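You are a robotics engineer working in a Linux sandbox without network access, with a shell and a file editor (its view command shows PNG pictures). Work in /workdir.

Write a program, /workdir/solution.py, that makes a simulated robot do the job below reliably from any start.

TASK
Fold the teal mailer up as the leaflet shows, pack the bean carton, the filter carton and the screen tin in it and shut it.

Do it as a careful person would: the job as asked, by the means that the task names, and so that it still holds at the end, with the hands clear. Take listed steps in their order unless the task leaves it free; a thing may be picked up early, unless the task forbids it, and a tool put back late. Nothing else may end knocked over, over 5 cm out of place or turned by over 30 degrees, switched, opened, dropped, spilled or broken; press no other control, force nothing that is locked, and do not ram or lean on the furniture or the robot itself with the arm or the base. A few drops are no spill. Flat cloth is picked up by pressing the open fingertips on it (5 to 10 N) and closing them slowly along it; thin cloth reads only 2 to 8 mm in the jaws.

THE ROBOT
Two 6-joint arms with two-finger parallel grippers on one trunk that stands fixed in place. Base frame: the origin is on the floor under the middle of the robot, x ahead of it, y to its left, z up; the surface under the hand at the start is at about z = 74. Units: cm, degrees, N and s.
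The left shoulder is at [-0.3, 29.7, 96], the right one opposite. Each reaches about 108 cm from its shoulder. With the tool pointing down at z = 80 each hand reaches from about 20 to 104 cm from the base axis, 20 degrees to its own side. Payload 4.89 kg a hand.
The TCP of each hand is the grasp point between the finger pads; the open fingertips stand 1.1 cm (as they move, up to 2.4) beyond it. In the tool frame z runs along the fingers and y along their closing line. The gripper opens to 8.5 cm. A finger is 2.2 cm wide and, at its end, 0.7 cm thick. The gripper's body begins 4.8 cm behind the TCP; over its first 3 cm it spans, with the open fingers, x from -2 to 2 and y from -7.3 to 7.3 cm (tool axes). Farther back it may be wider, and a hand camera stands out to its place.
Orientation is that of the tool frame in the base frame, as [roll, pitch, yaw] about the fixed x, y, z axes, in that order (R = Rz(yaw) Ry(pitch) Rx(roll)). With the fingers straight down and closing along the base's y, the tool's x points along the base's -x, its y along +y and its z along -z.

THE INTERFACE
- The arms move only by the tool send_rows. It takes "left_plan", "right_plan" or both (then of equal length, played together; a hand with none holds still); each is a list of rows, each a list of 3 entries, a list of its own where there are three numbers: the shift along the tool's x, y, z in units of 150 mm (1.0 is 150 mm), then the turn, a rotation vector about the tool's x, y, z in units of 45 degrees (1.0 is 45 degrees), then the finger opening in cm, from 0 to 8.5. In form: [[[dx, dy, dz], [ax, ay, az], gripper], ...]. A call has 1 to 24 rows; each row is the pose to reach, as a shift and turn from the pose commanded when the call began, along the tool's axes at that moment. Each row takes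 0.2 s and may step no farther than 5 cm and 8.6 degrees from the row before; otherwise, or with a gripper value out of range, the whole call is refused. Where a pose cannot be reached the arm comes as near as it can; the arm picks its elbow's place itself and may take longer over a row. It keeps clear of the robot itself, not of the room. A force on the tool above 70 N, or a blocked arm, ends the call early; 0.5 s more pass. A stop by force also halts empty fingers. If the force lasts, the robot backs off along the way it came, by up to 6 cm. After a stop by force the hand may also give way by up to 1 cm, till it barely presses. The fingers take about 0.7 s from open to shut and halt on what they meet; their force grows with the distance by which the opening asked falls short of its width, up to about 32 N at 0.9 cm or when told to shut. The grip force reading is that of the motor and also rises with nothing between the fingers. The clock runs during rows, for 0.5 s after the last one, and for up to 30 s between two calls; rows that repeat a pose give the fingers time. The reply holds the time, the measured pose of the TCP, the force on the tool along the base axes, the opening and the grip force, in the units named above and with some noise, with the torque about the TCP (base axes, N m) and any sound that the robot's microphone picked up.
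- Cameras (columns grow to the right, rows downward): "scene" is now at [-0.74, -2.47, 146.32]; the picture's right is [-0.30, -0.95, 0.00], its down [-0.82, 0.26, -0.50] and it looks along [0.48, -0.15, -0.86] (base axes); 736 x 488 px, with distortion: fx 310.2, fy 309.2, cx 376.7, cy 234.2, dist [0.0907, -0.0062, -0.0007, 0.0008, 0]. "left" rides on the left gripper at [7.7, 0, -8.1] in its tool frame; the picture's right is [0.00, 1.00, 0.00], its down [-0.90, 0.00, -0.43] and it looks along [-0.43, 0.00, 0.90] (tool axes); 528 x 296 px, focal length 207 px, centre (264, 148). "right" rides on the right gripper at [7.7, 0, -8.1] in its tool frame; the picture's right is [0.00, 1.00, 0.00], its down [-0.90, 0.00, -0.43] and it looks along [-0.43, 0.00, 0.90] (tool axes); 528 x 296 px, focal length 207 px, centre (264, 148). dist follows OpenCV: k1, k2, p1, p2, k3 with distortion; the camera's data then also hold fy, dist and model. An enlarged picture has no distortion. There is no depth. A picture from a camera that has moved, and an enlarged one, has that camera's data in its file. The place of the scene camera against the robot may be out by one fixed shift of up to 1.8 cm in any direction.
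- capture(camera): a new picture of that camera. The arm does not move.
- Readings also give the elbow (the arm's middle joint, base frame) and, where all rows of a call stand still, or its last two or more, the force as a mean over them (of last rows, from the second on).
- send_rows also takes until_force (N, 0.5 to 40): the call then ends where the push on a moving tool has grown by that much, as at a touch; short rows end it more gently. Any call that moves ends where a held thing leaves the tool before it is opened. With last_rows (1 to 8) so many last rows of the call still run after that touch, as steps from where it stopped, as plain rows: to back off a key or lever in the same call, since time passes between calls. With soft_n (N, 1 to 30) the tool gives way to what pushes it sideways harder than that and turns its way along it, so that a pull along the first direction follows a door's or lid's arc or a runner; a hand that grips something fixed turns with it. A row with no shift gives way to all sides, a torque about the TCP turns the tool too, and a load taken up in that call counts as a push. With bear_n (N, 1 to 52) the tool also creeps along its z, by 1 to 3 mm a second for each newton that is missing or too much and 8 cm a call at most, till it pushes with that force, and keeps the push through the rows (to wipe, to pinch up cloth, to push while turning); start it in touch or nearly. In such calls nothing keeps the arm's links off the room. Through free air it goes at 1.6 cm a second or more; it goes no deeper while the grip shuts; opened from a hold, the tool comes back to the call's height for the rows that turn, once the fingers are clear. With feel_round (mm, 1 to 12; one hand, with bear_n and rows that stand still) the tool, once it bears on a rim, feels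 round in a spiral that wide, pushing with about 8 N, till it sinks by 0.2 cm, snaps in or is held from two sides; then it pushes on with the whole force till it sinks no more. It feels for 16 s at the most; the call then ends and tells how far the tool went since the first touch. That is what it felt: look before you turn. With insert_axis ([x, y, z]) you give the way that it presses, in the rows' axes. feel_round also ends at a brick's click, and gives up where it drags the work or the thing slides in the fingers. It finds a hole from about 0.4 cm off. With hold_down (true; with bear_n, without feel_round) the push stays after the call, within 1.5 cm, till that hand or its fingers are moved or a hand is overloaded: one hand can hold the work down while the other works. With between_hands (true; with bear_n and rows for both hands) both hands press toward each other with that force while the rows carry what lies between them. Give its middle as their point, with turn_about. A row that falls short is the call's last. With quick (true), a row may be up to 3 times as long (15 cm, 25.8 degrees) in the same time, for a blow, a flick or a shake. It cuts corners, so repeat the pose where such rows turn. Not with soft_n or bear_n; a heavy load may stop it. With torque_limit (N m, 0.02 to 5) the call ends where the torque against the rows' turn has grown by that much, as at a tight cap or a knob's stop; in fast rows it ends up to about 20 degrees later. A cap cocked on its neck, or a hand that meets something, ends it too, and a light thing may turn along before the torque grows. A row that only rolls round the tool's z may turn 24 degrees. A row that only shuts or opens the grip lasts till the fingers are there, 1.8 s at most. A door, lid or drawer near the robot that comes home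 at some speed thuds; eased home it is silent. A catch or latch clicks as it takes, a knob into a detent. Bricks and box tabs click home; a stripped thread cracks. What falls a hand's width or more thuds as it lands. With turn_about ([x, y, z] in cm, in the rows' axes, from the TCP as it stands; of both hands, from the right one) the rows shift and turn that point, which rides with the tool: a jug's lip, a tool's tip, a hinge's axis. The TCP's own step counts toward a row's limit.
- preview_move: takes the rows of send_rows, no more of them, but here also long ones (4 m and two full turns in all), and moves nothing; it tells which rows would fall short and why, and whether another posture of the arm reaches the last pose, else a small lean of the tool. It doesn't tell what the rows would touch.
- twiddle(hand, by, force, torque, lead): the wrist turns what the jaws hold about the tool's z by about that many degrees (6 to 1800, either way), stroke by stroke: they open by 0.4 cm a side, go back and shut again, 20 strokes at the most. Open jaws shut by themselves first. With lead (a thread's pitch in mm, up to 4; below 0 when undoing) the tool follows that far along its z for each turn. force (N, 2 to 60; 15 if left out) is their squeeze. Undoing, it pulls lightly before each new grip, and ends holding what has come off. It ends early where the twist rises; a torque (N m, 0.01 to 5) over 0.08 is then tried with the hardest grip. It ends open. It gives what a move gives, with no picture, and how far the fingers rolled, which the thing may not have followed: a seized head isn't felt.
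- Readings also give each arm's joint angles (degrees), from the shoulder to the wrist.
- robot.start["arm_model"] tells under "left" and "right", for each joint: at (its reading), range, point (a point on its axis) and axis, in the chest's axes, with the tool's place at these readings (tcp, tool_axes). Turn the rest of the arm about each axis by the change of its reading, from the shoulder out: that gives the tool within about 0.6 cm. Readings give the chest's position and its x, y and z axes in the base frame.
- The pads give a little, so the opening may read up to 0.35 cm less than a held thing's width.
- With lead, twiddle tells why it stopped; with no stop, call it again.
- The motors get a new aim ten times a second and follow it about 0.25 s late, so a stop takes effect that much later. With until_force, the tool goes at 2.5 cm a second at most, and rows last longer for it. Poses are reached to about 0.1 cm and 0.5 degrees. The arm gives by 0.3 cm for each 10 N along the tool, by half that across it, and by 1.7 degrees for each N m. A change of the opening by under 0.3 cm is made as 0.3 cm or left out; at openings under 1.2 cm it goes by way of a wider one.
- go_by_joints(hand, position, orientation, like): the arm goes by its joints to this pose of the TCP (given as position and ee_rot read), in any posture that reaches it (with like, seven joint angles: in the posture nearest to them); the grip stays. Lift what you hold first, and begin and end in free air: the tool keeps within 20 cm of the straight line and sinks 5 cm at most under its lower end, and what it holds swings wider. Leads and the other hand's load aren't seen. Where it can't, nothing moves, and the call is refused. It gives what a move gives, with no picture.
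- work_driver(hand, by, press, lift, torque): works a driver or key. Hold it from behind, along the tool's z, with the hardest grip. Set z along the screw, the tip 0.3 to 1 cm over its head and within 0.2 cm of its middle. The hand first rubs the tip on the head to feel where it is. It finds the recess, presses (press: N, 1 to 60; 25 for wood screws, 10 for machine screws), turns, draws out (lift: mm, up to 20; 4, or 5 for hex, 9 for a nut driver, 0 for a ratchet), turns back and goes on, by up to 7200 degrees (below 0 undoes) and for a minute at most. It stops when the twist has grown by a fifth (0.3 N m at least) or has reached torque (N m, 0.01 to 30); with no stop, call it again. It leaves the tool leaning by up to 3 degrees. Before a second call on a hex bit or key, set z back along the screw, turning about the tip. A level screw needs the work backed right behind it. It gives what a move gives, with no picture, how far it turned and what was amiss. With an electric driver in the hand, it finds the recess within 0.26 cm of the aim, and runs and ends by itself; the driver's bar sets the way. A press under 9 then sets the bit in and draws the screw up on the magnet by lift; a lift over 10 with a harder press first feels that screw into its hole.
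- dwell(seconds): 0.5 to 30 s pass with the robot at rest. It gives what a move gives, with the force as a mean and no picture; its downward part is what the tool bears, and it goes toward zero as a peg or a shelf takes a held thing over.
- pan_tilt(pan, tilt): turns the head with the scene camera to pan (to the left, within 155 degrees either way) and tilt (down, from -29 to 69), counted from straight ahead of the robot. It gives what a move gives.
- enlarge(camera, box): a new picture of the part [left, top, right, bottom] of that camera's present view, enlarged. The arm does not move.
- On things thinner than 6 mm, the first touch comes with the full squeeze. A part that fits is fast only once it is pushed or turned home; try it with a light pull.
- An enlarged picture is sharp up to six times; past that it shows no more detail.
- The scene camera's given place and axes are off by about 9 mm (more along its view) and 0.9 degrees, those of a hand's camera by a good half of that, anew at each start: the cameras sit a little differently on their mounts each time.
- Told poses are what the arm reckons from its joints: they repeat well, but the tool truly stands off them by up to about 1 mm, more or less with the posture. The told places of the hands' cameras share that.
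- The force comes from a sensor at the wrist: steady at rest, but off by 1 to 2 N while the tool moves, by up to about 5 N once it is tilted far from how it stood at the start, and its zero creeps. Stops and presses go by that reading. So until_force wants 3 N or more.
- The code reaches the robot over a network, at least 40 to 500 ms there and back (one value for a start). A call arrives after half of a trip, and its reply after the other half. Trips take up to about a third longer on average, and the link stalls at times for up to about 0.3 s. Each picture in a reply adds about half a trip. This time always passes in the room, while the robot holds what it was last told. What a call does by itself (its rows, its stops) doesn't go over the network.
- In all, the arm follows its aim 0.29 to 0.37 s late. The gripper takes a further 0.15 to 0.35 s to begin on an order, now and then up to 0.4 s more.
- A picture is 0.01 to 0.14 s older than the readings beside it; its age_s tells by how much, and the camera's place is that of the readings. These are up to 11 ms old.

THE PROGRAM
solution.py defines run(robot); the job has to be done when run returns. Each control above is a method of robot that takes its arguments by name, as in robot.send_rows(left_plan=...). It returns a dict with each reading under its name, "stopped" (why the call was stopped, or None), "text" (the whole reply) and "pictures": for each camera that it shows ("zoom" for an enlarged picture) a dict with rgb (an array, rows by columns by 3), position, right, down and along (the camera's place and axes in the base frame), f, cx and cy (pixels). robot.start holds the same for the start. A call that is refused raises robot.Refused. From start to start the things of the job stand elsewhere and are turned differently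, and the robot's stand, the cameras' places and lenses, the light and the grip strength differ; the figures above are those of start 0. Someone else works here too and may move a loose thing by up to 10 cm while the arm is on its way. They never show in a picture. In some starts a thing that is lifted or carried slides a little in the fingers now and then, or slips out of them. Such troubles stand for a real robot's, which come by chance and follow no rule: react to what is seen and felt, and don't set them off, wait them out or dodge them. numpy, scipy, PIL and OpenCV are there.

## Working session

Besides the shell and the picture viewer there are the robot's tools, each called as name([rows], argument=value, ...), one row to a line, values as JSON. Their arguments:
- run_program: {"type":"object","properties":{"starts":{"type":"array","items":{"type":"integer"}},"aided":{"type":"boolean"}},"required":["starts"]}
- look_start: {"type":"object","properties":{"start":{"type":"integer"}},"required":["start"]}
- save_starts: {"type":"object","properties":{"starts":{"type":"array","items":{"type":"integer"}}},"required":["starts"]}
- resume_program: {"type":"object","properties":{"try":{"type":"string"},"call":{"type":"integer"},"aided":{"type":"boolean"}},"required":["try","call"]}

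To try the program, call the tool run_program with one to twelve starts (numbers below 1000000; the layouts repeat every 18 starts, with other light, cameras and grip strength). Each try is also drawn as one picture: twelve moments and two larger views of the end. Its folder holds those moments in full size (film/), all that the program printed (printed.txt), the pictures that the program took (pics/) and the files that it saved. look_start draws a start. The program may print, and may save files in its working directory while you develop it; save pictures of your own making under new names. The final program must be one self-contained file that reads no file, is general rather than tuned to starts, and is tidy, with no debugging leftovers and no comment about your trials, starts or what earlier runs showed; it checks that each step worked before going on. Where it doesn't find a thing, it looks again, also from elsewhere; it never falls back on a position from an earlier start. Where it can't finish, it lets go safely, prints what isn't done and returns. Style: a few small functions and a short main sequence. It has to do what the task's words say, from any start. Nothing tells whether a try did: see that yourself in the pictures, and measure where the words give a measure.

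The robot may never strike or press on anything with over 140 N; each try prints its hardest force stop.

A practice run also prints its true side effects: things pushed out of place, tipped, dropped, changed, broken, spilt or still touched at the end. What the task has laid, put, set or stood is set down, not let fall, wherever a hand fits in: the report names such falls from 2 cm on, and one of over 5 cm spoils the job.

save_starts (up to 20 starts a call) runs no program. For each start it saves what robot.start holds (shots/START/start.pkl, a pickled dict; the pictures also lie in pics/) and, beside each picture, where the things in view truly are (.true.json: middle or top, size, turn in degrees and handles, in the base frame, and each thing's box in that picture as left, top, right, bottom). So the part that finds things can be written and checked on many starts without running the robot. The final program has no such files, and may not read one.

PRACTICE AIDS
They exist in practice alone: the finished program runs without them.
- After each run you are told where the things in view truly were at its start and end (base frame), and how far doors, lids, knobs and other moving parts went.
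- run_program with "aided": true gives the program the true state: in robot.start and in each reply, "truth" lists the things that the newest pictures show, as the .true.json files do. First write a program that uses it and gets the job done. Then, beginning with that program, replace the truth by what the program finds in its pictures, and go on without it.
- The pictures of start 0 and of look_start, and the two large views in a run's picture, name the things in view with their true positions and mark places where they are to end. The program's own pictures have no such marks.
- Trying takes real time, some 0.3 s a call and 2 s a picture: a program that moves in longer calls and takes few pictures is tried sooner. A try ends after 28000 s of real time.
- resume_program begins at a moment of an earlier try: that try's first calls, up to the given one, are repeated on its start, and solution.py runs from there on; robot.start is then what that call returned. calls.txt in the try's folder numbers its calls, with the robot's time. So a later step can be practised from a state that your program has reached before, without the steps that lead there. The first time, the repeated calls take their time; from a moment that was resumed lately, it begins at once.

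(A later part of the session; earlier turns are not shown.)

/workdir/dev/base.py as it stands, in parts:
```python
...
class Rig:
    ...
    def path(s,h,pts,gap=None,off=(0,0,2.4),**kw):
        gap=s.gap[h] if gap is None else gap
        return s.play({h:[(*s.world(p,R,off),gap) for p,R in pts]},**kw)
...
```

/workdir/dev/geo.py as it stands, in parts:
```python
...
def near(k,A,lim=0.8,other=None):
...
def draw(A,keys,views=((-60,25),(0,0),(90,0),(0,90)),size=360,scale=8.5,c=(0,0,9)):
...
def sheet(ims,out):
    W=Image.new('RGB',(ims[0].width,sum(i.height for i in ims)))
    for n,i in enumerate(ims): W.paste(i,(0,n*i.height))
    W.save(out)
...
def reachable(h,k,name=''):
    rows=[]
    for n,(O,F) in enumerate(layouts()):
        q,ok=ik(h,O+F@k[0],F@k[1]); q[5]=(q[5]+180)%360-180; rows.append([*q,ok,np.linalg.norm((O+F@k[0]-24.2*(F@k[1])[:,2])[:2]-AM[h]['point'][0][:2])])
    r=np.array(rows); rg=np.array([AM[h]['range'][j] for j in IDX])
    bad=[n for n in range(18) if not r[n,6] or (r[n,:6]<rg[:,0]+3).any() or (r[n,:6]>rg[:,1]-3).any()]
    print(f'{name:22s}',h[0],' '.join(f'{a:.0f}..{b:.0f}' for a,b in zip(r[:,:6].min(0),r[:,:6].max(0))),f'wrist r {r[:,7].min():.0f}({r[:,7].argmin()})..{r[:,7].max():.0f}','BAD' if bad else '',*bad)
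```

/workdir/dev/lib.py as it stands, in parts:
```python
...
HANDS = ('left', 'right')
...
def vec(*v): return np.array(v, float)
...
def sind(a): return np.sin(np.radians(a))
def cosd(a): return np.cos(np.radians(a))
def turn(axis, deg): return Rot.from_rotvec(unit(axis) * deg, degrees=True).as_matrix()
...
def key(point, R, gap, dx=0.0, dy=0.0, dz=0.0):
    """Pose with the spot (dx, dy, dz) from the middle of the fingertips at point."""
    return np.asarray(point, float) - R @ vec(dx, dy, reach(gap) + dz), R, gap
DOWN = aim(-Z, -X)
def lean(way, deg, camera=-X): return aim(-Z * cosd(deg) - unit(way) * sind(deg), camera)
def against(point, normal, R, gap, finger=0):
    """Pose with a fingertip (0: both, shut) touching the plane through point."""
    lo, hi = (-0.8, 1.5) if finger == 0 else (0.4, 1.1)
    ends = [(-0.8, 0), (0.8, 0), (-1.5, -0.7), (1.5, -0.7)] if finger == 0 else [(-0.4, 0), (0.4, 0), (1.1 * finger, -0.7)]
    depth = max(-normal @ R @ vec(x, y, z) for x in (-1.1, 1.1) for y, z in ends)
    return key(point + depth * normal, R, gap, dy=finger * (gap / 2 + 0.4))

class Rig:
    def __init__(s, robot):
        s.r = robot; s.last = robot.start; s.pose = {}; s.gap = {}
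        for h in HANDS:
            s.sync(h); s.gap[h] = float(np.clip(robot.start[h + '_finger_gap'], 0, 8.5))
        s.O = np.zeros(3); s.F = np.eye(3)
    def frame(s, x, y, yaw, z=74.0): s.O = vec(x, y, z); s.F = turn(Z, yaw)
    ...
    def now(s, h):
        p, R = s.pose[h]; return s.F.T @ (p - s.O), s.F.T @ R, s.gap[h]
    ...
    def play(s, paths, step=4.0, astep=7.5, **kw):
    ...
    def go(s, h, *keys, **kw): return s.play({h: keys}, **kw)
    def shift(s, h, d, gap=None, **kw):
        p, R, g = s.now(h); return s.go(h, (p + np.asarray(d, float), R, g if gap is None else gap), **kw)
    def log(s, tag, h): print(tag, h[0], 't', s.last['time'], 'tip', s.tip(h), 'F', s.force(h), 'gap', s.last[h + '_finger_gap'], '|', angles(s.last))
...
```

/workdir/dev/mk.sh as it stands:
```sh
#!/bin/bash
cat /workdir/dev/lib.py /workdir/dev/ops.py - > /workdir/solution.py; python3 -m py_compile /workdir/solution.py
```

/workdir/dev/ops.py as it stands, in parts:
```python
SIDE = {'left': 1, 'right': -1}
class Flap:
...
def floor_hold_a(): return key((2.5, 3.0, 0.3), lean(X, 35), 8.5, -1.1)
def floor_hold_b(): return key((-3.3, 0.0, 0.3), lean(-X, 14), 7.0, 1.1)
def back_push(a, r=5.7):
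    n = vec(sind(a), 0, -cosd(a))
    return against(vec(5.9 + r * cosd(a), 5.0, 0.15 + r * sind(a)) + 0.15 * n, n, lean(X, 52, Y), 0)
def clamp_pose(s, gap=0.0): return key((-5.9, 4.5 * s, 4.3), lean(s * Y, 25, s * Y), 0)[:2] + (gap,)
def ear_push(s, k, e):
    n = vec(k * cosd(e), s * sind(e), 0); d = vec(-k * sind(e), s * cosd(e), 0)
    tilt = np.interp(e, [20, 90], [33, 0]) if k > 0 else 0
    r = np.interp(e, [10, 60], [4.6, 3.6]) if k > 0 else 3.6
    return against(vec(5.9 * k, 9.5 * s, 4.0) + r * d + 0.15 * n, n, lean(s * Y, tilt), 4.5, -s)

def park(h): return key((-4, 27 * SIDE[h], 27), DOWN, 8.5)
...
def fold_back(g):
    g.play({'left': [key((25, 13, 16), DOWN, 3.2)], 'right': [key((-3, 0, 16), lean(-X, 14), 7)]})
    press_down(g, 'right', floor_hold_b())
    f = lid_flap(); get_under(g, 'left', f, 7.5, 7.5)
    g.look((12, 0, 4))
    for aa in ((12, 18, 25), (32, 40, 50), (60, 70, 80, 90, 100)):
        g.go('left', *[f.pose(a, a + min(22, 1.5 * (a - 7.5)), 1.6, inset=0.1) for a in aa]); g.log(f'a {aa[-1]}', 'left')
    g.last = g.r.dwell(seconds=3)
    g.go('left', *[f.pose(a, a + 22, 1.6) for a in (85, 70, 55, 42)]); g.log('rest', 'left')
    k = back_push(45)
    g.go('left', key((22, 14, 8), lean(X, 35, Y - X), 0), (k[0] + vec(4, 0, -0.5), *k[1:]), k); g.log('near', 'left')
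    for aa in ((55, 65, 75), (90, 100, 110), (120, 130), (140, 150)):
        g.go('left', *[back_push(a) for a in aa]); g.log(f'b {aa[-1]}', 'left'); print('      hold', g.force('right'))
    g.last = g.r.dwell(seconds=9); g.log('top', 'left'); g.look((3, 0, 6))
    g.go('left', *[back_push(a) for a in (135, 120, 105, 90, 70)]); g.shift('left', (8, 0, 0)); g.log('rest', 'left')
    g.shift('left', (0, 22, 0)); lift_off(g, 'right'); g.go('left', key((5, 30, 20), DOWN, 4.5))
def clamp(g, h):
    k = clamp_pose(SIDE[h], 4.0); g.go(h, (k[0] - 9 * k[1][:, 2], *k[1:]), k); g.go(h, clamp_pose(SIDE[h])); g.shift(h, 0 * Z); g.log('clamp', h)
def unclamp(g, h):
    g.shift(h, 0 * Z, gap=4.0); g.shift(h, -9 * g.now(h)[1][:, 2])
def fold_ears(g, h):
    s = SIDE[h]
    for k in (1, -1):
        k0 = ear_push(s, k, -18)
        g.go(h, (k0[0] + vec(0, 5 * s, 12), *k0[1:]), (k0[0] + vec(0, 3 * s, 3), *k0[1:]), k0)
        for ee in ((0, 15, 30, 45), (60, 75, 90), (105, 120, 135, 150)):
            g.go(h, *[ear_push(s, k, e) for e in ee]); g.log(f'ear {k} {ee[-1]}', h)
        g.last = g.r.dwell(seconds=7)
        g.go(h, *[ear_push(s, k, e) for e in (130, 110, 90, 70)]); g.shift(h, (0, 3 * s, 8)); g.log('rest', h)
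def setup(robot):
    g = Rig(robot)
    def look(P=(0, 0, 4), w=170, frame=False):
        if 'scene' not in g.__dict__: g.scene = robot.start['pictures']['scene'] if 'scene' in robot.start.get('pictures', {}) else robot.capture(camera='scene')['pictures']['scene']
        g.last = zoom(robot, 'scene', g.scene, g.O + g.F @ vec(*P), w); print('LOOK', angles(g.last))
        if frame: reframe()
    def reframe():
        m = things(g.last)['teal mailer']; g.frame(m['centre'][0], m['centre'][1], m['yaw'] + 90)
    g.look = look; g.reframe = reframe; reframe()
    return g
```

View /tmp/m.png

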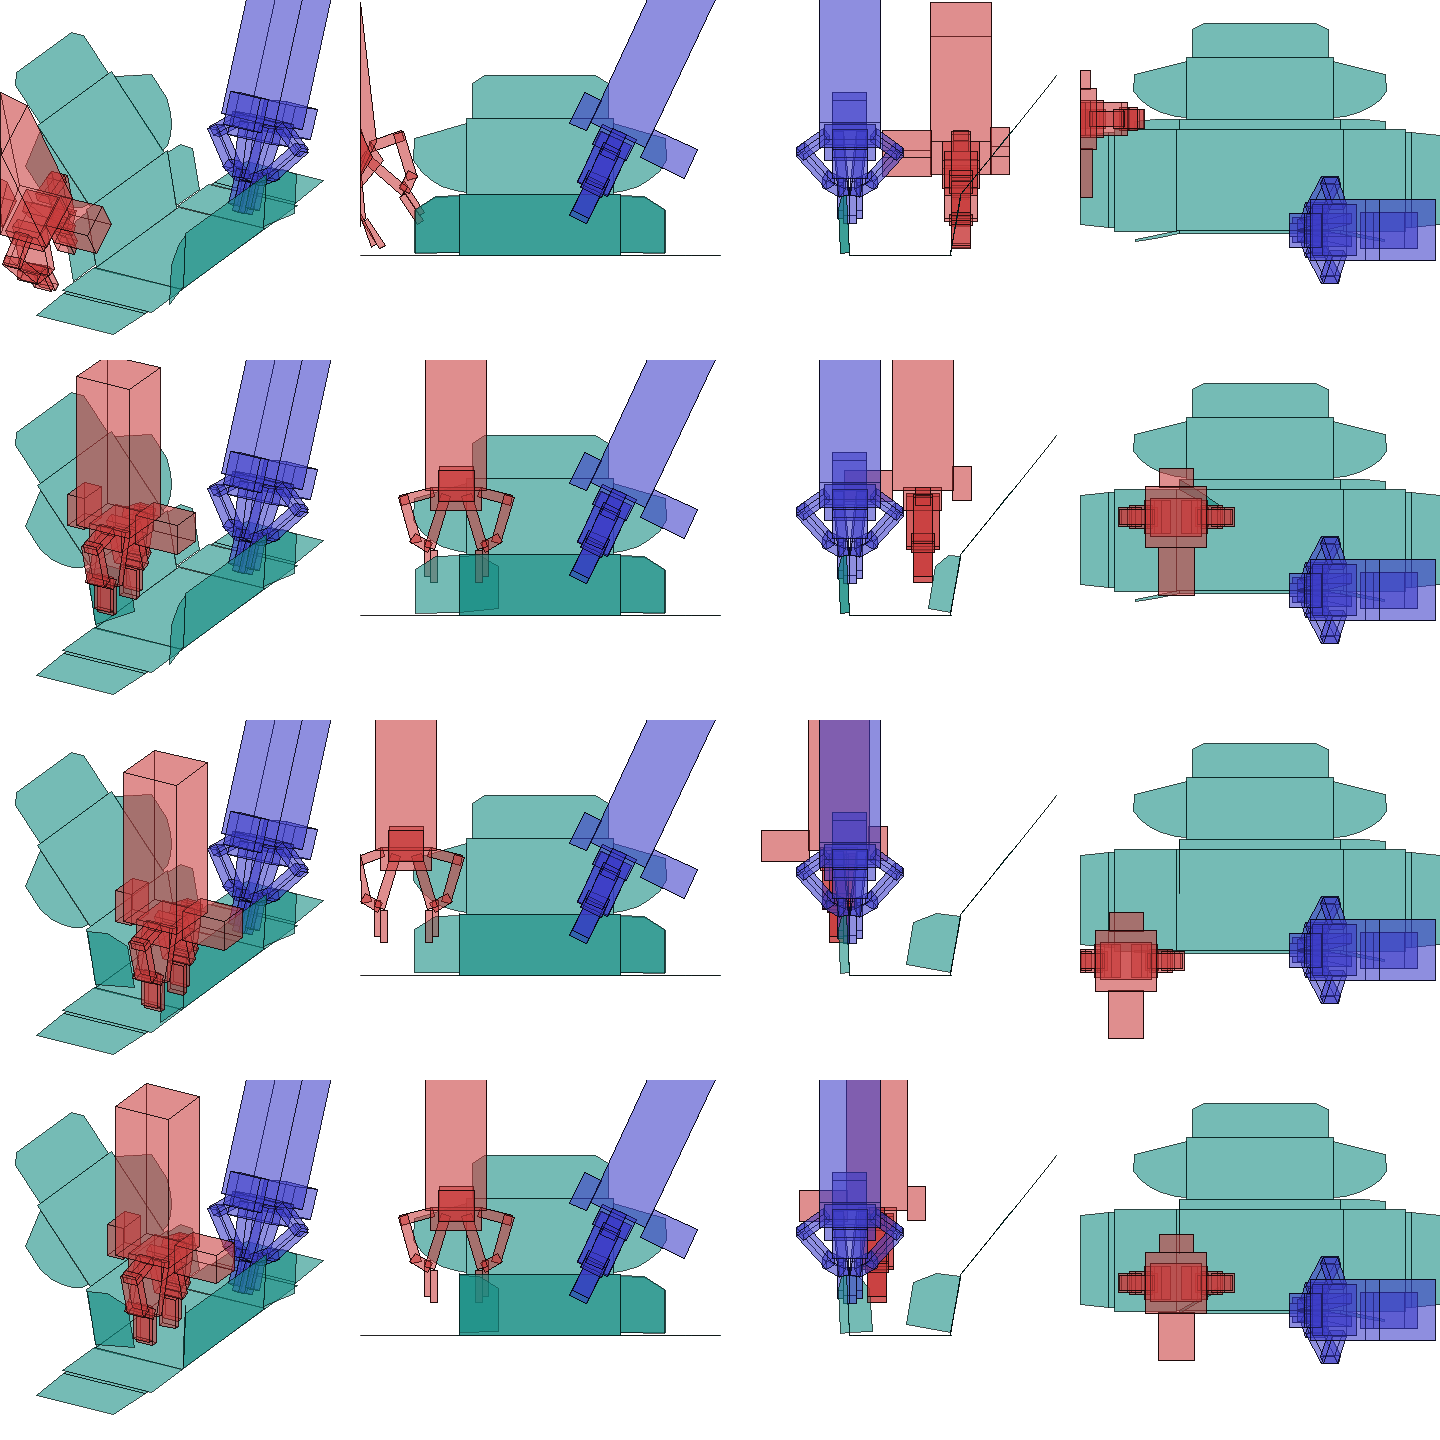

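```bash
cd /workdir; python3 - <<'E'
s=open('dev/ops.py').read()
s=s.replace("k0 = ear_push(s, k, -18)","k0 = ear_push(s, k, -24)")
s=s.replace("g.go(h, (k0[0] + vec(0, 5 * s, 12), *k0[1:]), (k0[0] + vec(0, 3 * s, 3), *k0[1:]), k0)","g.go(h, (k0[0] + vec(0, 6 * s, 10), *k0[1:]), (k0[0] + vec(0, 4 * s, 1), *k0[1:]), k0)")
open('dev/ops.py','w').write(s)
E
dev/mk.sh <<'EOF'
def run(robot):
    g = setup(robot)
    clamp(g, 'right'); fold_ears(g, 'left'); g.go('left', park('left')); g.look(); unclamp(g, 'right'); g.go('right', park('right')); g.look(frame=True)
    clamp(g, 'left'); fold_ears(g, 'right'); g.go('right', park('right')); g.look()
EOF
```

```text
(no output)
```

resume_program(try="020_start14", call=48, aided=true)

```text
start 14: the program ran to its end; ended at 194 s after 43 calls; force stops 0; side effects: gift box front is still touched; picture: runs/021_start14/film.png
truly, at the start (base frame, cm): teal mailer middle [45.3, 11.8, 74.1], turned -85.0 degrees; bean carton middle [70.0, -27.3, 74.9], turned 141.0 degrees; teal mailer inside top [45.7, 11.9, 74.3], turned -85.0 degrees; filter carton middle [58.4, -16.4, 74.8], turned 18.0 degrees; screen tin middle [48.2, -20.7, 74.8], turned 115.0 degrees; brew glass middle [65.1, -38.5, 79.0], turned -90.0 degrees; teal mailer left lid wing middle [63.1, 24.9, 74.1], turned to 0.0 degrees (shut 90.0, open 0.0); coffee flask middle [55.1, -38.6, 77.9], turned -90.0 degrees; water tank middle [65.1, -47.7, 79.6], turned -90.0 degrees; teal mailer left back ear middle [53.5, 24.8, 74.1], turned to 0.0 degrees (shut 90.0, open 0.0); teal mailer lid middle [64.1, 13.6, 74.1], turned to -0.0 degrees (shut 90.0, open 0.0); glass rack middle [65.1, -43.1, 75.7], turned -90.0 degrees; teal mailer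 tuck flap middle [73.1, 14.4, 74.1], turned to -0.0 degrees (shut 90.0, open 0.0); teal mailer back wall middle [54.8, 12.7, 74.1], turned to -0.0 degrees (shut 90.0, open 0.0); drip sieve middle [55.1, -48.1, 74.7], turned -90.0 degrees; flask funnel middle [45.1, -38.6, 74.8], turned -90.0 degrees
truly, at the end (base frame, cm): teal mailer middle [45.0, 11.7, 74.2], turned -84.0 degrees; bean carton middle [70.0, -27.3, 74.9], turned 141.0 degrees; teal mailer inside top [45.4, 11.8, 74.3], turned -84.0 degrees; filter carton middle [58.4, -16.4, 74.8], turned 18.0 degrees; screen tin middle [48.2, -20.7, 74.8], turned 115.0 degrees; teal mailer left front ear middle [40.8, 21.1, 77.7], turned to 85.1 degrees (shut 90.0, open 0.0); teal mailer front wall middle [39.2, 11.2, 77.8], turned to 90.0 degrees (shut 90.0, open 0.0); teal mailer left back ear middle [48.7, 22.3, 78.3], turned to 76.6 degrees (shut 90.0, open 0.0); teal mailer left outer wall middle [43.7, 25.2, 74.2], turned to 0.1 degrees (shut 90.0, open 0.0); teal mailer back wall middle [52.1, 12.4, 77.6], turned to 70.6 degrees (shut 90.0, open 0.0); teal mailer left wall top middle [43.3, 29.1, 74.2], turned to 0.2 degrees (shut 90.0, open 0.0); teal mailer right front ear middle [42.7, 1.6, 77.7], turned to 82.8 degrees (shut 90.0, open 0.0); teal mailer left inner wall middle [42.9, 33.0, 74.2], turned to 0.1 degrees (shut 90.0, open 0.0); teal mailer right back ear middle [50.6, 2.2, 78.3], turned to 77.3 degrees (shut 90.0, open 0.0); teal mailer lid middle [57.6, 13.0, 84.8], turned to -29.3 degrees (shut 90.0, open 0.0); teal mailer left lid wing middle [56.5, 24.4, 84.8], turned to 1.1 degrees (shut 90.0, open 0.0)
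truly, parts that move: teal mailer left lid wing turns from 90 (shut) to 0 (open) degrees: 0 at the start, 0 to 6.6 on the way, 1.1 at the end; teal mailer left back ear turns from 90 (shut) to 0 (open) degrees: 0 at the start, -14.7 to 131.1 on the way, 76.6 at the end; teal mailer lid turns from 90 (shut) to 0 (open) degrees: -0 at the start, -56.9 to 18.3 on the way, -29.3 at the end; teal mailer tuck flap turns from 90 (shut) to 0 (open) degrees: -0 at the start, -0 to -0 on the way, -0 at the end; teal mailer back wall turns from 90 (shut) to 0 (open) degrees: -0 at the start, -0 to 142.2 on the way, 70.6 at the end; teal mailer front wall turns from 90 (shut) to 0 (open) degrees: 86.8 at the start, 86.8 to 90.3 on the way, 90 at the end; teal mailer right front ear turns from 90 (shut) to 0 (open) degrees: -12.5 at the start, -12.5 to 140.8 on the way, 82.8 at the end; teal mailer left front ear turns from 90 (shut) to 0 (open) degrees: -12.5 at the start, -12.5 to 144.5 on the way, 85.1 at the end
gap 4.51 | bw=92 fw=90 lbe=87 lfe=-12 llw=1 rbe=-1 rfe=-12 @[45.2, 11.8, 74.2] -84.0 0
ear 1 150 l t 113.4 tip [2.56 9.86 4.  ] F [-0.25  1.43  0.1 ] gap 4.51 | bw=77 fw=89 lbe=131 lfe=-12 llw=1 l=-29 rfe=-12 @[45.3, 11.7, 74.2] -84.0 1
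rest l t 124.1 tip [ 3.   17.68 11.53] F [ 0.16 -0.42 -0.6 ] gap 4.56 | bw=73 fw=89 lbe=77 llw=1 rbe=-1 rfe=-12 @[45.2, 11.8, 74.2] -84.0 0
ear -1 45 l t 128.2 tip [-4.68 15.92  3.93] F [-2.5   0.16 -0.2 ] gap 4.51 | bw=72 fw=89 lbe=77 lfe=30 rbe=-1 rfe=-12 @[45.4, 11.7, 74.2] -85.0 1
ear -1 90 l t 129.5 tip [-2.35 13.34  3.97] F [-0.78  1.19  0.1 ] gap 4.51 | bw=72 fw=89 lbe=77 lfe=87 rbe=-1 rfe=-12 @[45.3, 11.7, 74.2] -85.0 0
ear -1 150 l t 131.1 tip [-2.73  9.85  3.99] F [ 0.36  1.47 -0.3 ] gap 4.51 | bw=71 fw=89 lbe=77 lfe=144 rbe=-1 rfe=-12 @[45.2, 11.8, 74.2] -84.0 1
rest l t 141.6 tip [-3.12 17.86 12.  ] F [ 0.02  0.2  -0.3 ] gap 4.56 | bw=71 fw=89 lbe=77 lfe=85 rbe=-1 rfe=-12 @[45.2, 11.8, 74.2] -84.0 0
LOOK bw=71 fw=89 lbe=77 lfe=85 l=-29 rbe=-1 rfe=-12 @[45.2, 11.8, 74.2] -84.0 0
LOOK lbe=77 lfe=85 llw=1 rbe=-1 rfe=-12 @[45.2, 11.8, 74.1] -84.0 0
clamp l t 156.5 tip [-6.07  4.5   4.33] F [ 0.63 -0.67 -0.1 ] gap 0.29 | bw=71 fw=90 lbe=77 lfe=85 llw=1 l=-29 rfe=-12 @[45.0, 11.7, 74.2] -84.0 0
ear 1 45 r t 160.8 tip [  4.25 -15.84   3.04] F [ 1.38 -1.25 -1.6 ] gap 4.48 | bw=92 fw=90 lbe=77 lfe=85 rbe=33 rfe=-12 @[45.0, 11.7, 74.2] -85.0 0
ear 1 90 r t 162.1 tip [  2.3  -13.43   4.  ] F [ 1.19 -1.13 -0.7 ] gap 4.48 | bw=92 fw=90 lbe=77 lfe=85 rbe=86 rfe=-12 @[45.0, 11.8, 74.2] -84.0 0
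ear 1 150 r t 163.7 tip [ 2.74 -9.89  4.05] F [ 0.23 -0.73  0.5 ] gap 4.51 | bw=75 fw=90 lbe=77 lfe=85 rbe=133 rfe=-12 @[45.1, 11.8, 74.2] -84.0 0
rest r t 174.4 tip [  3.04 -17.69  11.56] F [ 0.   0.  -0.6] gap 4.51 | bw=71 fw=90 lbe=77 lfe=85 rbe=77 @[45.0, 11.7, 74.2] -84.0 0
ear -1 45 r t 178.5 tip [ -4.57 -15.97   3.99] F [-2.02 -0.09 -0.1 ] gap 4.51 | bw=71 fw=90 lbe=77 lfe=85 rbe=77 rfe=34 @[45.2, 11.9, 74.2] -83.0 0
ear -1 90 r t 179.8 tip [ -2.25 -13.37   4.02] F [-0.13 -1.19  0.2 ] gap 4.51 | bw=71 fw=90 lbe=77 lfe=85 rbe=77 rfe=87 @[45.1, 11.8, 74.2] -84.0 0
ear -1 150 r t 181.3 tip [-2.62 -9.91  4.  ] F [ 1.08 -1.22  0.1 ] gap 4.51 | bw=71 fw=90 lbe=77 lfe=85 rbe=77 rfe=141 @[45.0, 11.8, 74.2] -84.0 0
rest r t 191.9 tip [ -3.01 -17.89  12.07] F [-0.1   0.01 -0.1 ] gap 4.51 | bw=71 fw=90 lbe=77 lfe=85 rbe=77 rfe=83 @[45.0, 11.7, 74.2] -84.0 0
LOOK bw=71 fw=90 lbe=77 lfe=85 llw=1 l=-29 rbe=77 rfe=83 @[45.0, 11.7, 74.2] -84.0 0
```

```bash
cd /workdir; python3 - <<'E'
s=open('dev/ops.py').read()
new='''SIDE_X = -3.1
def tilted(k, s, deg):
    """The pose k, rolled with the box about its far bottom edge."""
    P = vec(0, -9.8 * s, 0); Q = turn(s * X, deg)
    return P + Q @ (k[0] - P), Q @ k[1], k[2]
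def side_lift(s, a, roll=0.0, off=0.0):
    """Shut fingers under the end of the side strip, which rises at a degrees."""
    u = 19.6 * cosd(roll) - 9.8 + 15.3 * cosd(a) + off; z = 19.6 * sind(roll) + 15.3 * sind(a)
    return key((SIDE_X, u * s, z), lean(s * Y, 25), 0, dy=-1.5 * s, dz=-2.7)
def side_push(s, a, top, inner, gap, tilt, r=4.5):
    """The inner finger on the inner wall, the three creases being bent so far."""
    way = lambda e: vec(0, s * cosd(e), sind(e))
    e = a + top + inner; n = way(e - 90)
    point = vec(SIDE_X, 9.8 * s, 0.15) + 7.34 * way(a) + 0.66 * way(a + top) + r * way(e) + 0.15 * n
    return against(point, n, lean(s * Y, tilt), gap, -s)
def side_pinch(s, z, gap): return key((SIDE_X, 9.47 * s, z), DOWN, 1.0)[:2] + (gap,)
def roll_side(g, h):
    s = SIDE[h]; o = HANDS[h == 'left']; hold = g.now(o)
    rise = lambda roll: np.degrees(np.arcsin((34.9 * sind(9) - 19.6 * sind(roll)) / 15.3))
    k = side_lift(s, 9, 9, 2.5)
    g.play({h: [(k[0] + 12 * Z, *k[1:]), k, side_lift(s, 9, 9, 0.2)], o: [hold] + [tilted(hold, s, 9)] * 2}, step=3); g.log('under', h); g.log('clamp', o)
    g.play({h: [side_lift(s, rise(b), b) for b in (7, 5, 3, 1, 0)], o: [tilted(hold, s, b) for b in (7, 5, 3, 1, 0)]}); g.log('down', h); g.log('clamp', o)
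    g.go(h, *[side_lift(s, a) for a in (28, 36, 45, 55, 65)]); g.log('65', h)
    g.go(h, side_push(s, 78, 0, 0, 0, 25), side_push(s, 90, 0, 0, 0, 22)); g.log('90', h)
    for part in (((15, 0, 1.5, 20), (30, 0, 3, 18), (45, 0, 4.5, 16)), ((60, 0, 5.8, 14), (75, 0, 5.8, 12), (90, 0, 5.8, 10)), ((90, 15, 5.8, 8), (90, 30, 5.2, 5), (90, 45, 4.4, 0))):
        g.go(h, *[side_push(s, 90, *p) for p in part]); g.log(f'over {part[-1]}', h)
    g.go(h, side_push(s, 90, 90, 57, 3.6, 0), side_push(s, 90, 90, 68, 2.8, 0), side_push(s, 90, 90, 79, 1.9, 0)); g.log('near', h)
    g.go(h, side_pinch(s, 2.8, 1.2), side_pinch(s, 2.8, 0)); g.shift(h, 0 * Z); g.log('pinch', h)
    g.shift(h, 0 * Z, gap=3); g.log('open', h); g.shift(h, 10 * Z); g.log('rest', h)
'''
s=s.replace("def setup(robot)",new+"def setup(robot)")
open('dev/ops.py','w').write(s)
E
cat > /tmp/t3.py <<'E'
import sys; sys.path.insert(0,'/workdir/dev')
from geo import *
exec(open('/workdir/dev/ops.py').read())
A=dict(fw=90,bw=80,l=-29,lfe=90,rfe=90,lbe=90,rbe=90)
c=clamp_pose(1); s=-1
ims=[]
for a in (21,45,65):
    kk=side_lift(s,a); B=dict(A,row=a); print(a,near(kk,B,other=c)); reachable('right',kk); reachable('left',side_lift(1,a))
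    if a==21: ims.append(draw(B,[kk,c],views=((0,0),(180,0)),size=500,scale=8))
for p in ((78,0,0,0,25),(90,0,0,0,22),(90,45,0,4.5,16),(90,90,0,5.8,10),(90,90,15,5.8,8),(90,90,30,5.2,5),(90,90,45,4.4,0),(90,90,68,2.8,0),(90,90,79,1.9,0)):
    kk=side_push(s,*p); B=dict(A,row=p[0],rwt=p[1],riw=p[2]); print(p,near(kk,B,other=c))
    if p[1:3] in ((90,15),): ims.append(draw(B,[kk,c],views=((0,0),(180,0)),size=500,scale=8))
kk=side_pinch(s,2.8,1.0); print(near(kk,dict(A,row=90,rwt=90,riw=90),other=c)); reachable('right',kk); reachable('left',side_pinch(1,2.8,1))
reachable('left',clamp_pose(1)); reachable('right',clamp_pose(-1))
for k in (1,-1):
  for h in HANDS: reachable(h,ear_push(SIDE[h],k,-20),f'ear {k}')
sheet(ims,'/tmp/m.png')
E
python3 /tmp/t3.py
```

```text
21 riw/fol+:0.2 other/cpl+:26.0
                       r -13..55 8..38 96..173 124..191 65..86 -33..81 wrist r 20(0)..66 BAD 0
                       l -75..-0 -34..17 129..167 111..176 65..81 -69..18 wrist r 19(2)..46 BAD 2 9 10
45 riw/fol+:0.1 riw/pad+:0.8 other/cpl+:22.5
                       r -9..56 -15..33 95..164 119..177 65..86 -28..82 wrist r 23(0)..65 BAD 0
                       l -67..6 -52..9 129..161 89..162 65..80 -68..25 wrist r 19(2)..44 BAD 2
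65 riw/fol+:-0.1 riw/pad+:0.6 other/cpl+:18.9
                       r -4..57 -12..32 95..156 118..169 65..87 -23..83 wrist r 27(0)..65 
                       l -54..14 -55..6 130..158 87..158 65..79 -65..33 wrist r 19(2)..43 
(78, 0, 0, 0, 25) riw/fol+:0.0 riw/pad+:0.5 other/fol+:16.4
(90, 0, 0, 0, 22) riw/fol+:-0.0 riw/pad+:0.4 other/fol+:13.6
(90, 45, 0, 4.5, 16) riw/pad+:-0.0 riw/fol+:0.3 other/cpl+:8.7
(90, 90, 0, 5.8, 10) row/pad-:0.8 riw/pad+:-0.0 other/cpl+:6.4
(90, 90, 15, 5.8, 8) riw/pad+:-0.0 other/cpl+:6.2
(90, 90, 30, 5.2, 5) row/pad-:0.7 riw/pad+:0.0 other/cpl+:5.6
(90, 90, 45, 4.4, 0) row/pad-:0.5 rwt/pad-:0.5 riw/pad+:0.0 other/cpl+:5.1
(90, 90, 68, 2.8, 0) fw/spr+:0.7 rfe/pad-:0.5 row/pad-:0.2 row/spr-:0.4 rwt/pad-:0.3 rwt/spr-:0.4 riw/pad+:0.0 other/drv+:6.2
(90, 90, 79, 1.9, 0) fw/spr+:0.7 rfe/pad-:0.4 rfe/spr-:0.6 row/pad-:0.1 row/spr-:0.3 row/heel-:0.7 rwt/spr-:0.3 rwt/pad-:0.5 rwt/heel-:0.7 riw/pad+:-0.0 other/cpl+:6.8
fw/spr+:0.7 rfe/pad-:0.3 rfe/pad+:0.4 rfe/spr-:0.5 row/pad-:0.0 row/spr-:0.2 row/heel-:0.6 rwt/spr-:0.2 rwt/spr+:0.2 rwt/heel-:0.6 riw/pad+:0.0 riw/spr+:0.2 riw/heel+:0.6 other/drv+:7.5
                       r 19..59 17..47 77..131 124..148 90..90 1..84 wrist r 45(0)..75 
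                       l -17..33 -5..23 121..158 144..153 90..90 -42..50 wrist r 28(2)..51 
                       l -31..30 -16..23 131..168 124..175 65..76 -148..-40 wrist r 21(2)..45 BAD 2 7
                       r 11..61 17..43 90..142 134..184 65..88 -97..-3 wrist r 38(0)..69 
ear 1                  l -41..2 6..31 115..154 118..175 57..70 -56..23 wrist r 30(2)..55 
ear 1                  r -2..41 22..52 72..154 115..195 57..77 -22..70 wrist r 31(0)..77 
ear -1                 l -35..34 -34..14 133..167 133..150 90..90 -60..51 wrist r 20(2)..44 BAD 2 7
ear -1                 r 11..64 8..37 93..141 130..149 90..90 -6..89 wrist r 39(0)..67 
```

View /tmp/m.png

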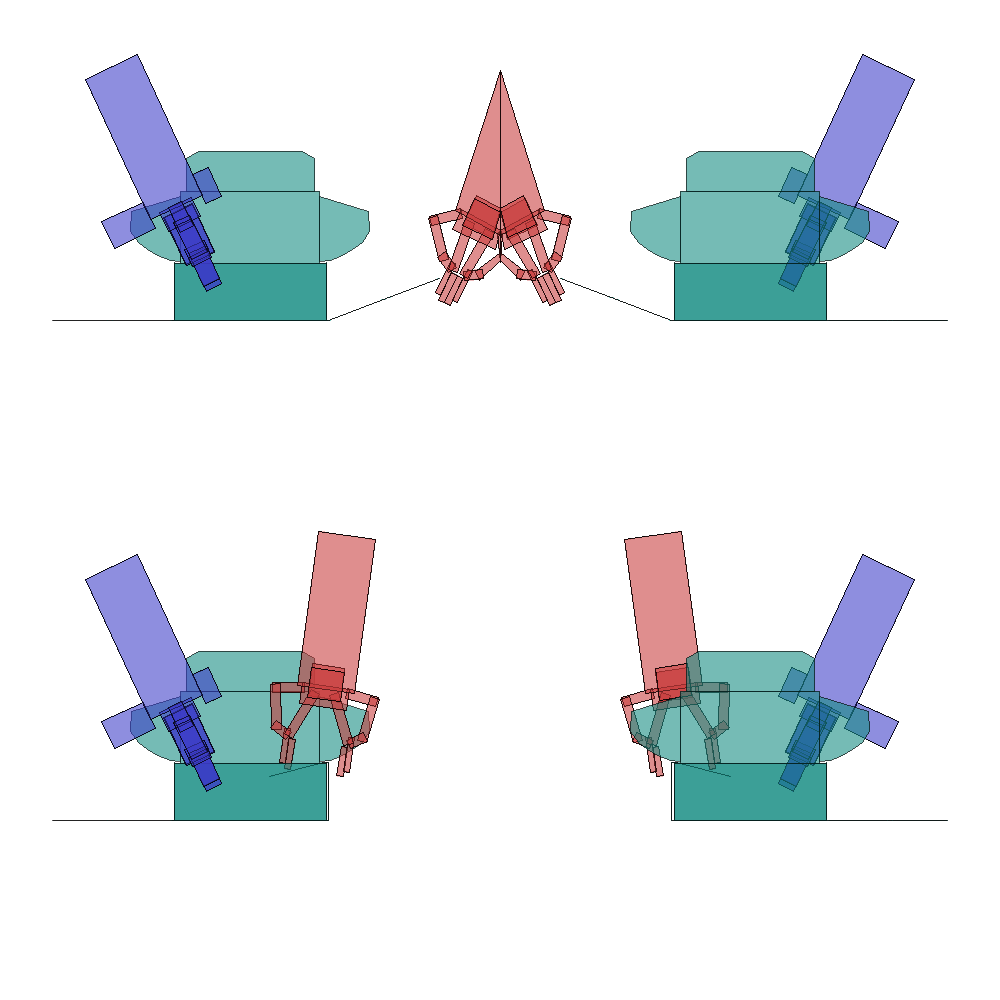

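```bash
cd /workdir; tail -1 runs/021_start14/calls.txt; python3 - <<'E'
s=open('dev/lib.py').read()
s=s.replace("s.gap[h] = float(np.clip(robot.start[h + '_finger_gap'], 0, 8.5))","s.gap[h] = float(np.clip(robot.start[h + '_finger_gap'], 0, 8.5)) * (robot.start[h + '_finger_gap'] > 0.5)")
open('dev/lib.py','w').write(s)
E
dev/mk.sh <<'EOF'
def run(robot):
    g = setup(robot)
    roll_side(g, 'right'); g.go('right', park('right')); g.look((0, -8, 4), 120)
EOF
```

```text
91 193.7 s enlarge
```

resume_program(try="021_start14", call=91, aided=true)

```text
start 14: the program ran to its end; ended at 217 s after 16 calls; force stops 0; side effects: gift box front is still touched; picture: runs/022_start14/film.png
truly, at the start (base frame, cm): teal mailer middle [45.3, 11.8, 74.1], turned -85.0 degrees; bean carton middle [70.0, -27.3, 74.9], turned 141.0 degrees; teal mailer inside top [45.7, 11.9, 74.3], turned -85.0 degrees; filter carton middle [58.4, -16.4, 74.8], turned 18.0 degrees; screen tin middle [48.2, -20.7, 74.8], turned 115.0 degrees; brew glass middle [65.1, -38.5, 79.0], turned -90.0 degrees; teal mailer left lid wing middle [63.1, 24.9, 74.1], turned to 0.0 degrees (shut 90.0, open 0.0); coffee flask middle [55.1, -38.6, 77.9], turned -90.0 degrees; water tank middle [65.1, -47.7, 79.6], turned -90.0 degrees; teal mailer left back ear middle [53.5, 24.8, 74.1], turned to 0.0 degrees (shut 90.0, open 0.0); teal mailer lid middle [64.1, 13.6, 74.1], turned to -0.0 degrees (shut 90.0, open 0.0); glass rack middle [65.1, -43.1, 75.7], turned -90.0 degrees; teal mailer tuck flap middle [73.1, 14.4, 74.1], turned to -0.0 degrees (shut 90.0, open 0.0); teal mailer back wall middle [54.8, 12.7, 74.1], turned to -0.0 degrees (shut 90.0, open 0.0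); drip sieve middle [55.1, -48.1, 74.7], turned -90.0 degrees; flask funnel middle [45.1, -38.6, 74.8], turned -90.0 degrees
truly, at the end (base frame, cm): teal mailer middle [45.1, 11.8, 74.2], turned -84.0 degrees; bean carton middle [70.0, -27.3, 74.9], turned 141.0 degrees; teal mailer inside top [45.5, 11.8, 74.3], turned -84.0 degrees; filter carton middle [58.4, -16.4, 74.8], turned 18.0 degrees; screen tin middle [50.6, -12.3, 74.8], turned 115.0 degrees; teal mailer left front ear middle [40.9, 21.1, 77.7], turned to 85.0 degrees (shut 90.0, open 0.0); teal mailer front wall middle [39.3, 11.2, 77.8], turned to 89.8 degrees (shut 90.0, open 0.0); teal mailer left outer wall middle [43.7, 25.2, 74.2], turned to 0.3 degrees (shut 90.0, open 0.0); teal mailer left back ear middle [48.8, 22.3, 78.4], turned to 76.6 degrees (shut 90.0, open 0.0); teal mailer back wall middle [52.3, 12.5, 77.6], turned to 69.5 degrees (shut 90.0, open 0.0); teal mailer left wall top middle [43.3, 29.2, 74.2], turned to 0.2 degrees (shut 90.0, open 0.0); teal mailer right front ear middle [42.9, 1.8, 77.7], turned to 86.5 degrees (shut 90.0, open 0.0); teal mailer left inner wall middle [42.9, 33.1, 74.3], turned to 0.1 degrees (shut 90.0, open 0.0); teal mailer right inner wall middle [46.4, -0.1, 82.6], turned to 63.3 degrees (shut 90.0, open 0.0); teal mailer right outer wall middle [46.4, -0.4, 76.9], turned to 49.3 degrees (shut 90.0, open 0.0); teal mailer lid middle [57.9, 13.1, 84.7], turned to -29.5 degrees (shut 90.0, open 0.0)
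truly, parts that move: teal mailer left lid wing turns from 90 (shut) to 0 (open) degrees: 0 at the start, 0 to 1.2 on the way, 1.1 at the end; teal mailer left back ear turns from 90 (shut) to 0 (open) degrees: 0 at the start, -0.7 to 131.1 on the way, 76.6 at the end; teal mailer lid turns from 90 (shut) to 0 (open) degrees: -0 at the start, -29.5 to -0 on the way, -29.5 at the end; teal mailer tuck flap turns from 90 (shut) to 0 (open) degrees: -0 at the start, -0 to -0 on the way, -0 at the end; teal mailer back wall turns from 90 (shut) to 0 (open) degrees: -0 at the start, -0 to 93 on the way, 69.5 at the end; teal mailer front wall turns from 90 (shut) to 0 (open) degrees: 86.8 at the start, 86.8 to 90.3 on the way, 89.8 at the end; teal mailer left front ear turns from 90 (shut) to 0 (open) degrees: -12.5 at the start, -12.5 to 144.5 on the way, 85 at the end; teal mailer right front ear turns from 90 (shut) to 0 (open) degrees: -12.5 at the start, -12.5 to 140.8 on the way, 86.5 at the end
-3.11 -25.17   2.35] F [ 0.28 -0.23 -0.8 ] gap 0.0 | bw=70 fw=90 lbe=77 lfe=85 low=9 rfe=83 @[45.1, 11.9, 75.7] -84.0 9
clamp l t 196.4 tip [-5.78  5.32  5.08] F [ 0.3  -0.03 -1.2 ] gap 0.29 | bw=70 fw=90 lbe=77 lfe=85 low=9 rfe=83 @[45.1, 11.9, 75.7] -84.0 9
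down r t 198.2 tip [ -3.07 -24.46   2.44] F [ 0.31 -2.75 -0.2 ] gap 0.0 | bw=70 fw=90 lbe=77 lfe=85 low=1 rbe=77 rfe=83 riw=8 row=10 rwt=8 @[45.1, 11.9, 74.2] -84.0 0
clamp l t 198.2 tip [-5.76  4.65  4.3 ] F [ 0.57  2.55 -0.6 ] gap 0.29 | bw=70 fw=90 lbe=77 lfe=85 low=1 rbe=77 rfe=83 riw=8 row=10 rwt=8 @[45.1, 11.9, 74.2] -84.0 0
65 r t 199.9 tip [ -3.15 -16.57  10.81] F [ 0.38 -1.15 -0.9 ] gap 0.0 | bw=70 fw=90 lbe=77 lfe=85 rbe=77 rfe=87 riw=8 row=56 rwt=9 @[45.1, 11.8, 74.2] -84.0 0
90 r t 201.1 tip [ -3.18 -11.18  12.41] F [ 0.09 -1.02 -0.8 ] gap 0.0 | bw=69 fw=90 lbe=77 lfe=85 rbe=86 rfe=89 riw=6 row=82 rwt=7 @[45.1, 11.8, 74.2] -84.0 0
over (45, 0, 4.5, 16) r t 202.5 tip [-3.13 -9.05 10.65] F [ 0.24 -0.63  2.1 ] gap 4.51 | bw=69 fw=90 lbe=77 lfe=85 rbe=92 rfe=90 riw=14 row=90 rwt=28 @[45.1, 11.8, 74.2] -84.0 0
over (90, 0, 5.8, 10) r t 203.8 tip [-3.15 -8.04  7.2 ] F [ 0.69 -1.08  3.  ] gap 5.84 | bw=69 fw=90 lbe=77 lfe=85 rbe=99 rfe=90 riw=33 row=90 rwt=59 @[45.1, 11.8, 74.1] -84.0 0
over (90, 45, 4.4, 0) r t 205.2 tip [-3.08 -8.04  5.14] F [-1.02  4.63 13.1 ] gap 4.61 | bw=69 fw=90 lbe=77 lfe=85 rbe=92 rfe=90 riw=94 row=90 rwt=38 @[45.1, 11.8, 74.2] -84.0 0
near r t 207.2 tip [-3.02 -8.37  4.76] F [-5.73 15.28 37.4 ] gap 3.2 | bw=69 fw=90 lbe=77 lfe=85 rbe=89 rfe=90 riw=110 row=90 rwt=31 @[45.2, 11.7, 74.1] -84.0 0
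pinch r t 209.9 tip [-3.01 -8.52  4.66] F [-3.8  22.22 41.1 ] gap 3.07 | bw=69 fw=90 lbe=77 lfe=85 rbe=89 rfe=90 riw=111 row=90 rwt=31 @[45.2, 11.6, 74.1] -84.0 0
   TEXT 212.8 ["right hand out of reach, approached as far as the arm can: row 1 (row 1: the arm can't take that pose from this posture; short by 0.0 cm and 4.0 degrees)"]
   resync right 212.8 2.34
open r t 212.8 tip [-3.06 -8.24  4.97] F [-0.24  0.63  1.7 ] gap 3.39 | bw=70 fw=90 lbe=77 lfe=85 rbe=89 rfe=90 riw=108 row=89 rwt=28 @[45.1, 11.8, 74.2] -84.0 0
   stopped: 213.9 stopped in row 3 (right hand): the held thing left the tool; the commanded pose is now the measured one
rest r t 215.1 tip [-3.06 -8.3  15.01] F [-0.1   0.01 -0.7 ] gap 2.88 | bw=70 fw=90 lbe=77 lfe=85 rbe=77 rfe=87 riw=63 row=50 rwt=29 @[45.1, 11.8, 74.2] -84.0 0
LOOK bw=70 fw=90 lbe=77 lfe=85 rbe=77 rfe=86 riw=63 row=49 @[45.1, 11.8, 74.2] -84.0 0
```

```bash
cd /workdir; python3 - <<'E'
s=open('dev/ops.py').read()
s=s.replace("key((-3.3, 0.0, 0.3), lean(-X, 14), 7.0, 1.1)","key((-4.0, 0.0, 0.3), lean(-X, 16), 7.0, 1.1)")
s=s.replace("n, lean(X, 52, Y), 0)","n, lean(X, np.interp(a, [130, 165], [52, 44]), Y), 0)")
s=s.replace("(120, 130), (140, 150)):","(120, 130, 140, 150), (160, 169)):").replace("for a in (135, 120, 105, 90, 70)]); g.shift('left', (8","for a in (150, 135, 120, 105, 90, 70)]); g.shift('left', (8")
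s=s.replace("g.last = g.r.dwell(seconds=9); g.log('top', 'left'); g.look((3, 0, 6))","g.last = g.r.dwell(seconds=12); g.log('top', 'left')").replace("    g.look((12, 0, 4))\n","")
s=s.replace("def clamp(g, h):","""def lid_push(l, s=1, r=7.0):
    e = 91 + l; n = vec(sind(e), 0, -cosd(e))
    return against(vec(5.8 + r * cosd(e), 5.0 * s, 7.45 + r * sind(e)) + 0.15 * n, n, lean(X + 1.2 * s * Y, 60, s * Y - X), 0)
def clamp(g, h):""")
open('dev/ops.py','w').write(s)
E
cat > /tmp/t3.py <<'E'
import sys; sys.path.insert(0,'/workdir/dev')
from geo import *
exec(open('/workdir/dev/ops.py').read())
c=floor_hold_b()
for a,l in ((150,-60),(160,-72),(169,-80)):
    A=dict(fw=87,bw=a,l=l); print(a,near(back_push(a),A,other=c),'|',near(c,A))
for l in (-50,-30,0,20):
    A=dict(fw=87,bw=91,l=l); print(l,near(lid_push(l),A,other=clamp_pose(-1))); reachable('left',lid_push(l))
E
python3 /tmp/t3.py
```

```text
150 bw/pad+:0.0 bw/pad-:0.2 bw/fol+:0.5 other/fol-:2.8 | floor/pad+:-0.0 floor/pad-:-0.0 floor/fol+:0.7 fw/spr+:-0.1 fw/spr-:-0.1 fw/cpl+:0.1 l/small:-0.1 tf/small:0.7 table/pad+:0.3
160 bw/pad+:0.0 bw/fol+:0.3 bw/pad-:0.3 other/fol-:2.4 | floor/pad+:-0.0 floor/pad-:-0.0 floor/fol+:0.7 fw/spr+:-0.1 fw/spr-:-0.1 fw/cpl+:0.1 l/small:-0.1 tf/small:0.2 table/pad+:0.3
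169 bw/pad+:0.0 bw/fol+:0.2 bw/pad-:0.4 table/pad+:1.3 other/pad-:2.1 | floor/pad+:-0.0 floor/pad-:-0.0 floor/fol+:0.7 fw/spr+:-0.1 fw/spr-:-0.1 fw/cpl+:0.1 bw/pad+:0.6 bw/pad-:0.6 bw/fol+:0.7 l/small:-0.1 l/pad+:0.6 l/pad-:0.6 tf/small:-0.1 table/pad+:0.3
-50 l/spr-:-0.1 l/heel-:-0.1 l/cpl-:-0.1 tf/cpl-:-0.1 tf/heel-:-0.1 tf/palm:0.2 llw/spr-:-0.1 llw/heel-:-0.1 llw/fol-:0.1 other/pad-:16.8
                       l -22..12 22..47 72..118 65..106 35..74 -83..-38 wrist r 49(2)..73 
-30 l/heel-:-0.1 l/cpl-:-0.0 l/fol-:0.0 tf/cpl-:-0.1 tf/heel-:-0.1 tf/drv-:-0.0 llw/spr-:0.5 llw/heel-:0.6 other/pad-:15.6
                       l -22..12 18..44 75..119 64..105 35..75 -84..-37 wrist r 48(2)..72 
0 l/pad-:0.0 l/fol-:0.2 l/pad+:0.3 other/pad-:13.3
                       l -23..11 11..38 82..124 65..107 34..77 -85..-35 wrist r 44(2)..68 
20 l/pad-:0.0 l/pad+:0.0 l/fol-:0.5 other/pad-:11.4
                       l -24..10 8..35 88..129 67..111 34..78 -86..-33 wrist r 41(2)..65 
```

```bash
cd /workdir; sed -n 28,34p runs/020_start14/calls.txt; dev/mk.sh <<'EOF'
def run(robot):
    g = setup(robot); g.frame(45.1, 11.8, 5.7)
    g.gap['left'] = 3.2
    fold_back(g); g.look(frame=True); g.last = robot.dwell(seconds=20); g.log('later', 'left')
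    clamp(g, 'right'); fold_ears(g, 'left'); g.go('left', park('left')); g.look(); unclamp(g, 'right'); g.go('right', park('right')); g.look(frame=True)
    clamp(g, 'left'); fold_ears(g, 'right'); g.go('right', park('right')); g.look()
EOF
```

```text
28 56.5 s enlarge
29 58.1 s send_rows
30 59.5 s send_rows
31 61.2 s send_rows
32 64.8 s dwell
33 66.6 s send_rows
34 71.6 s send_rows
```

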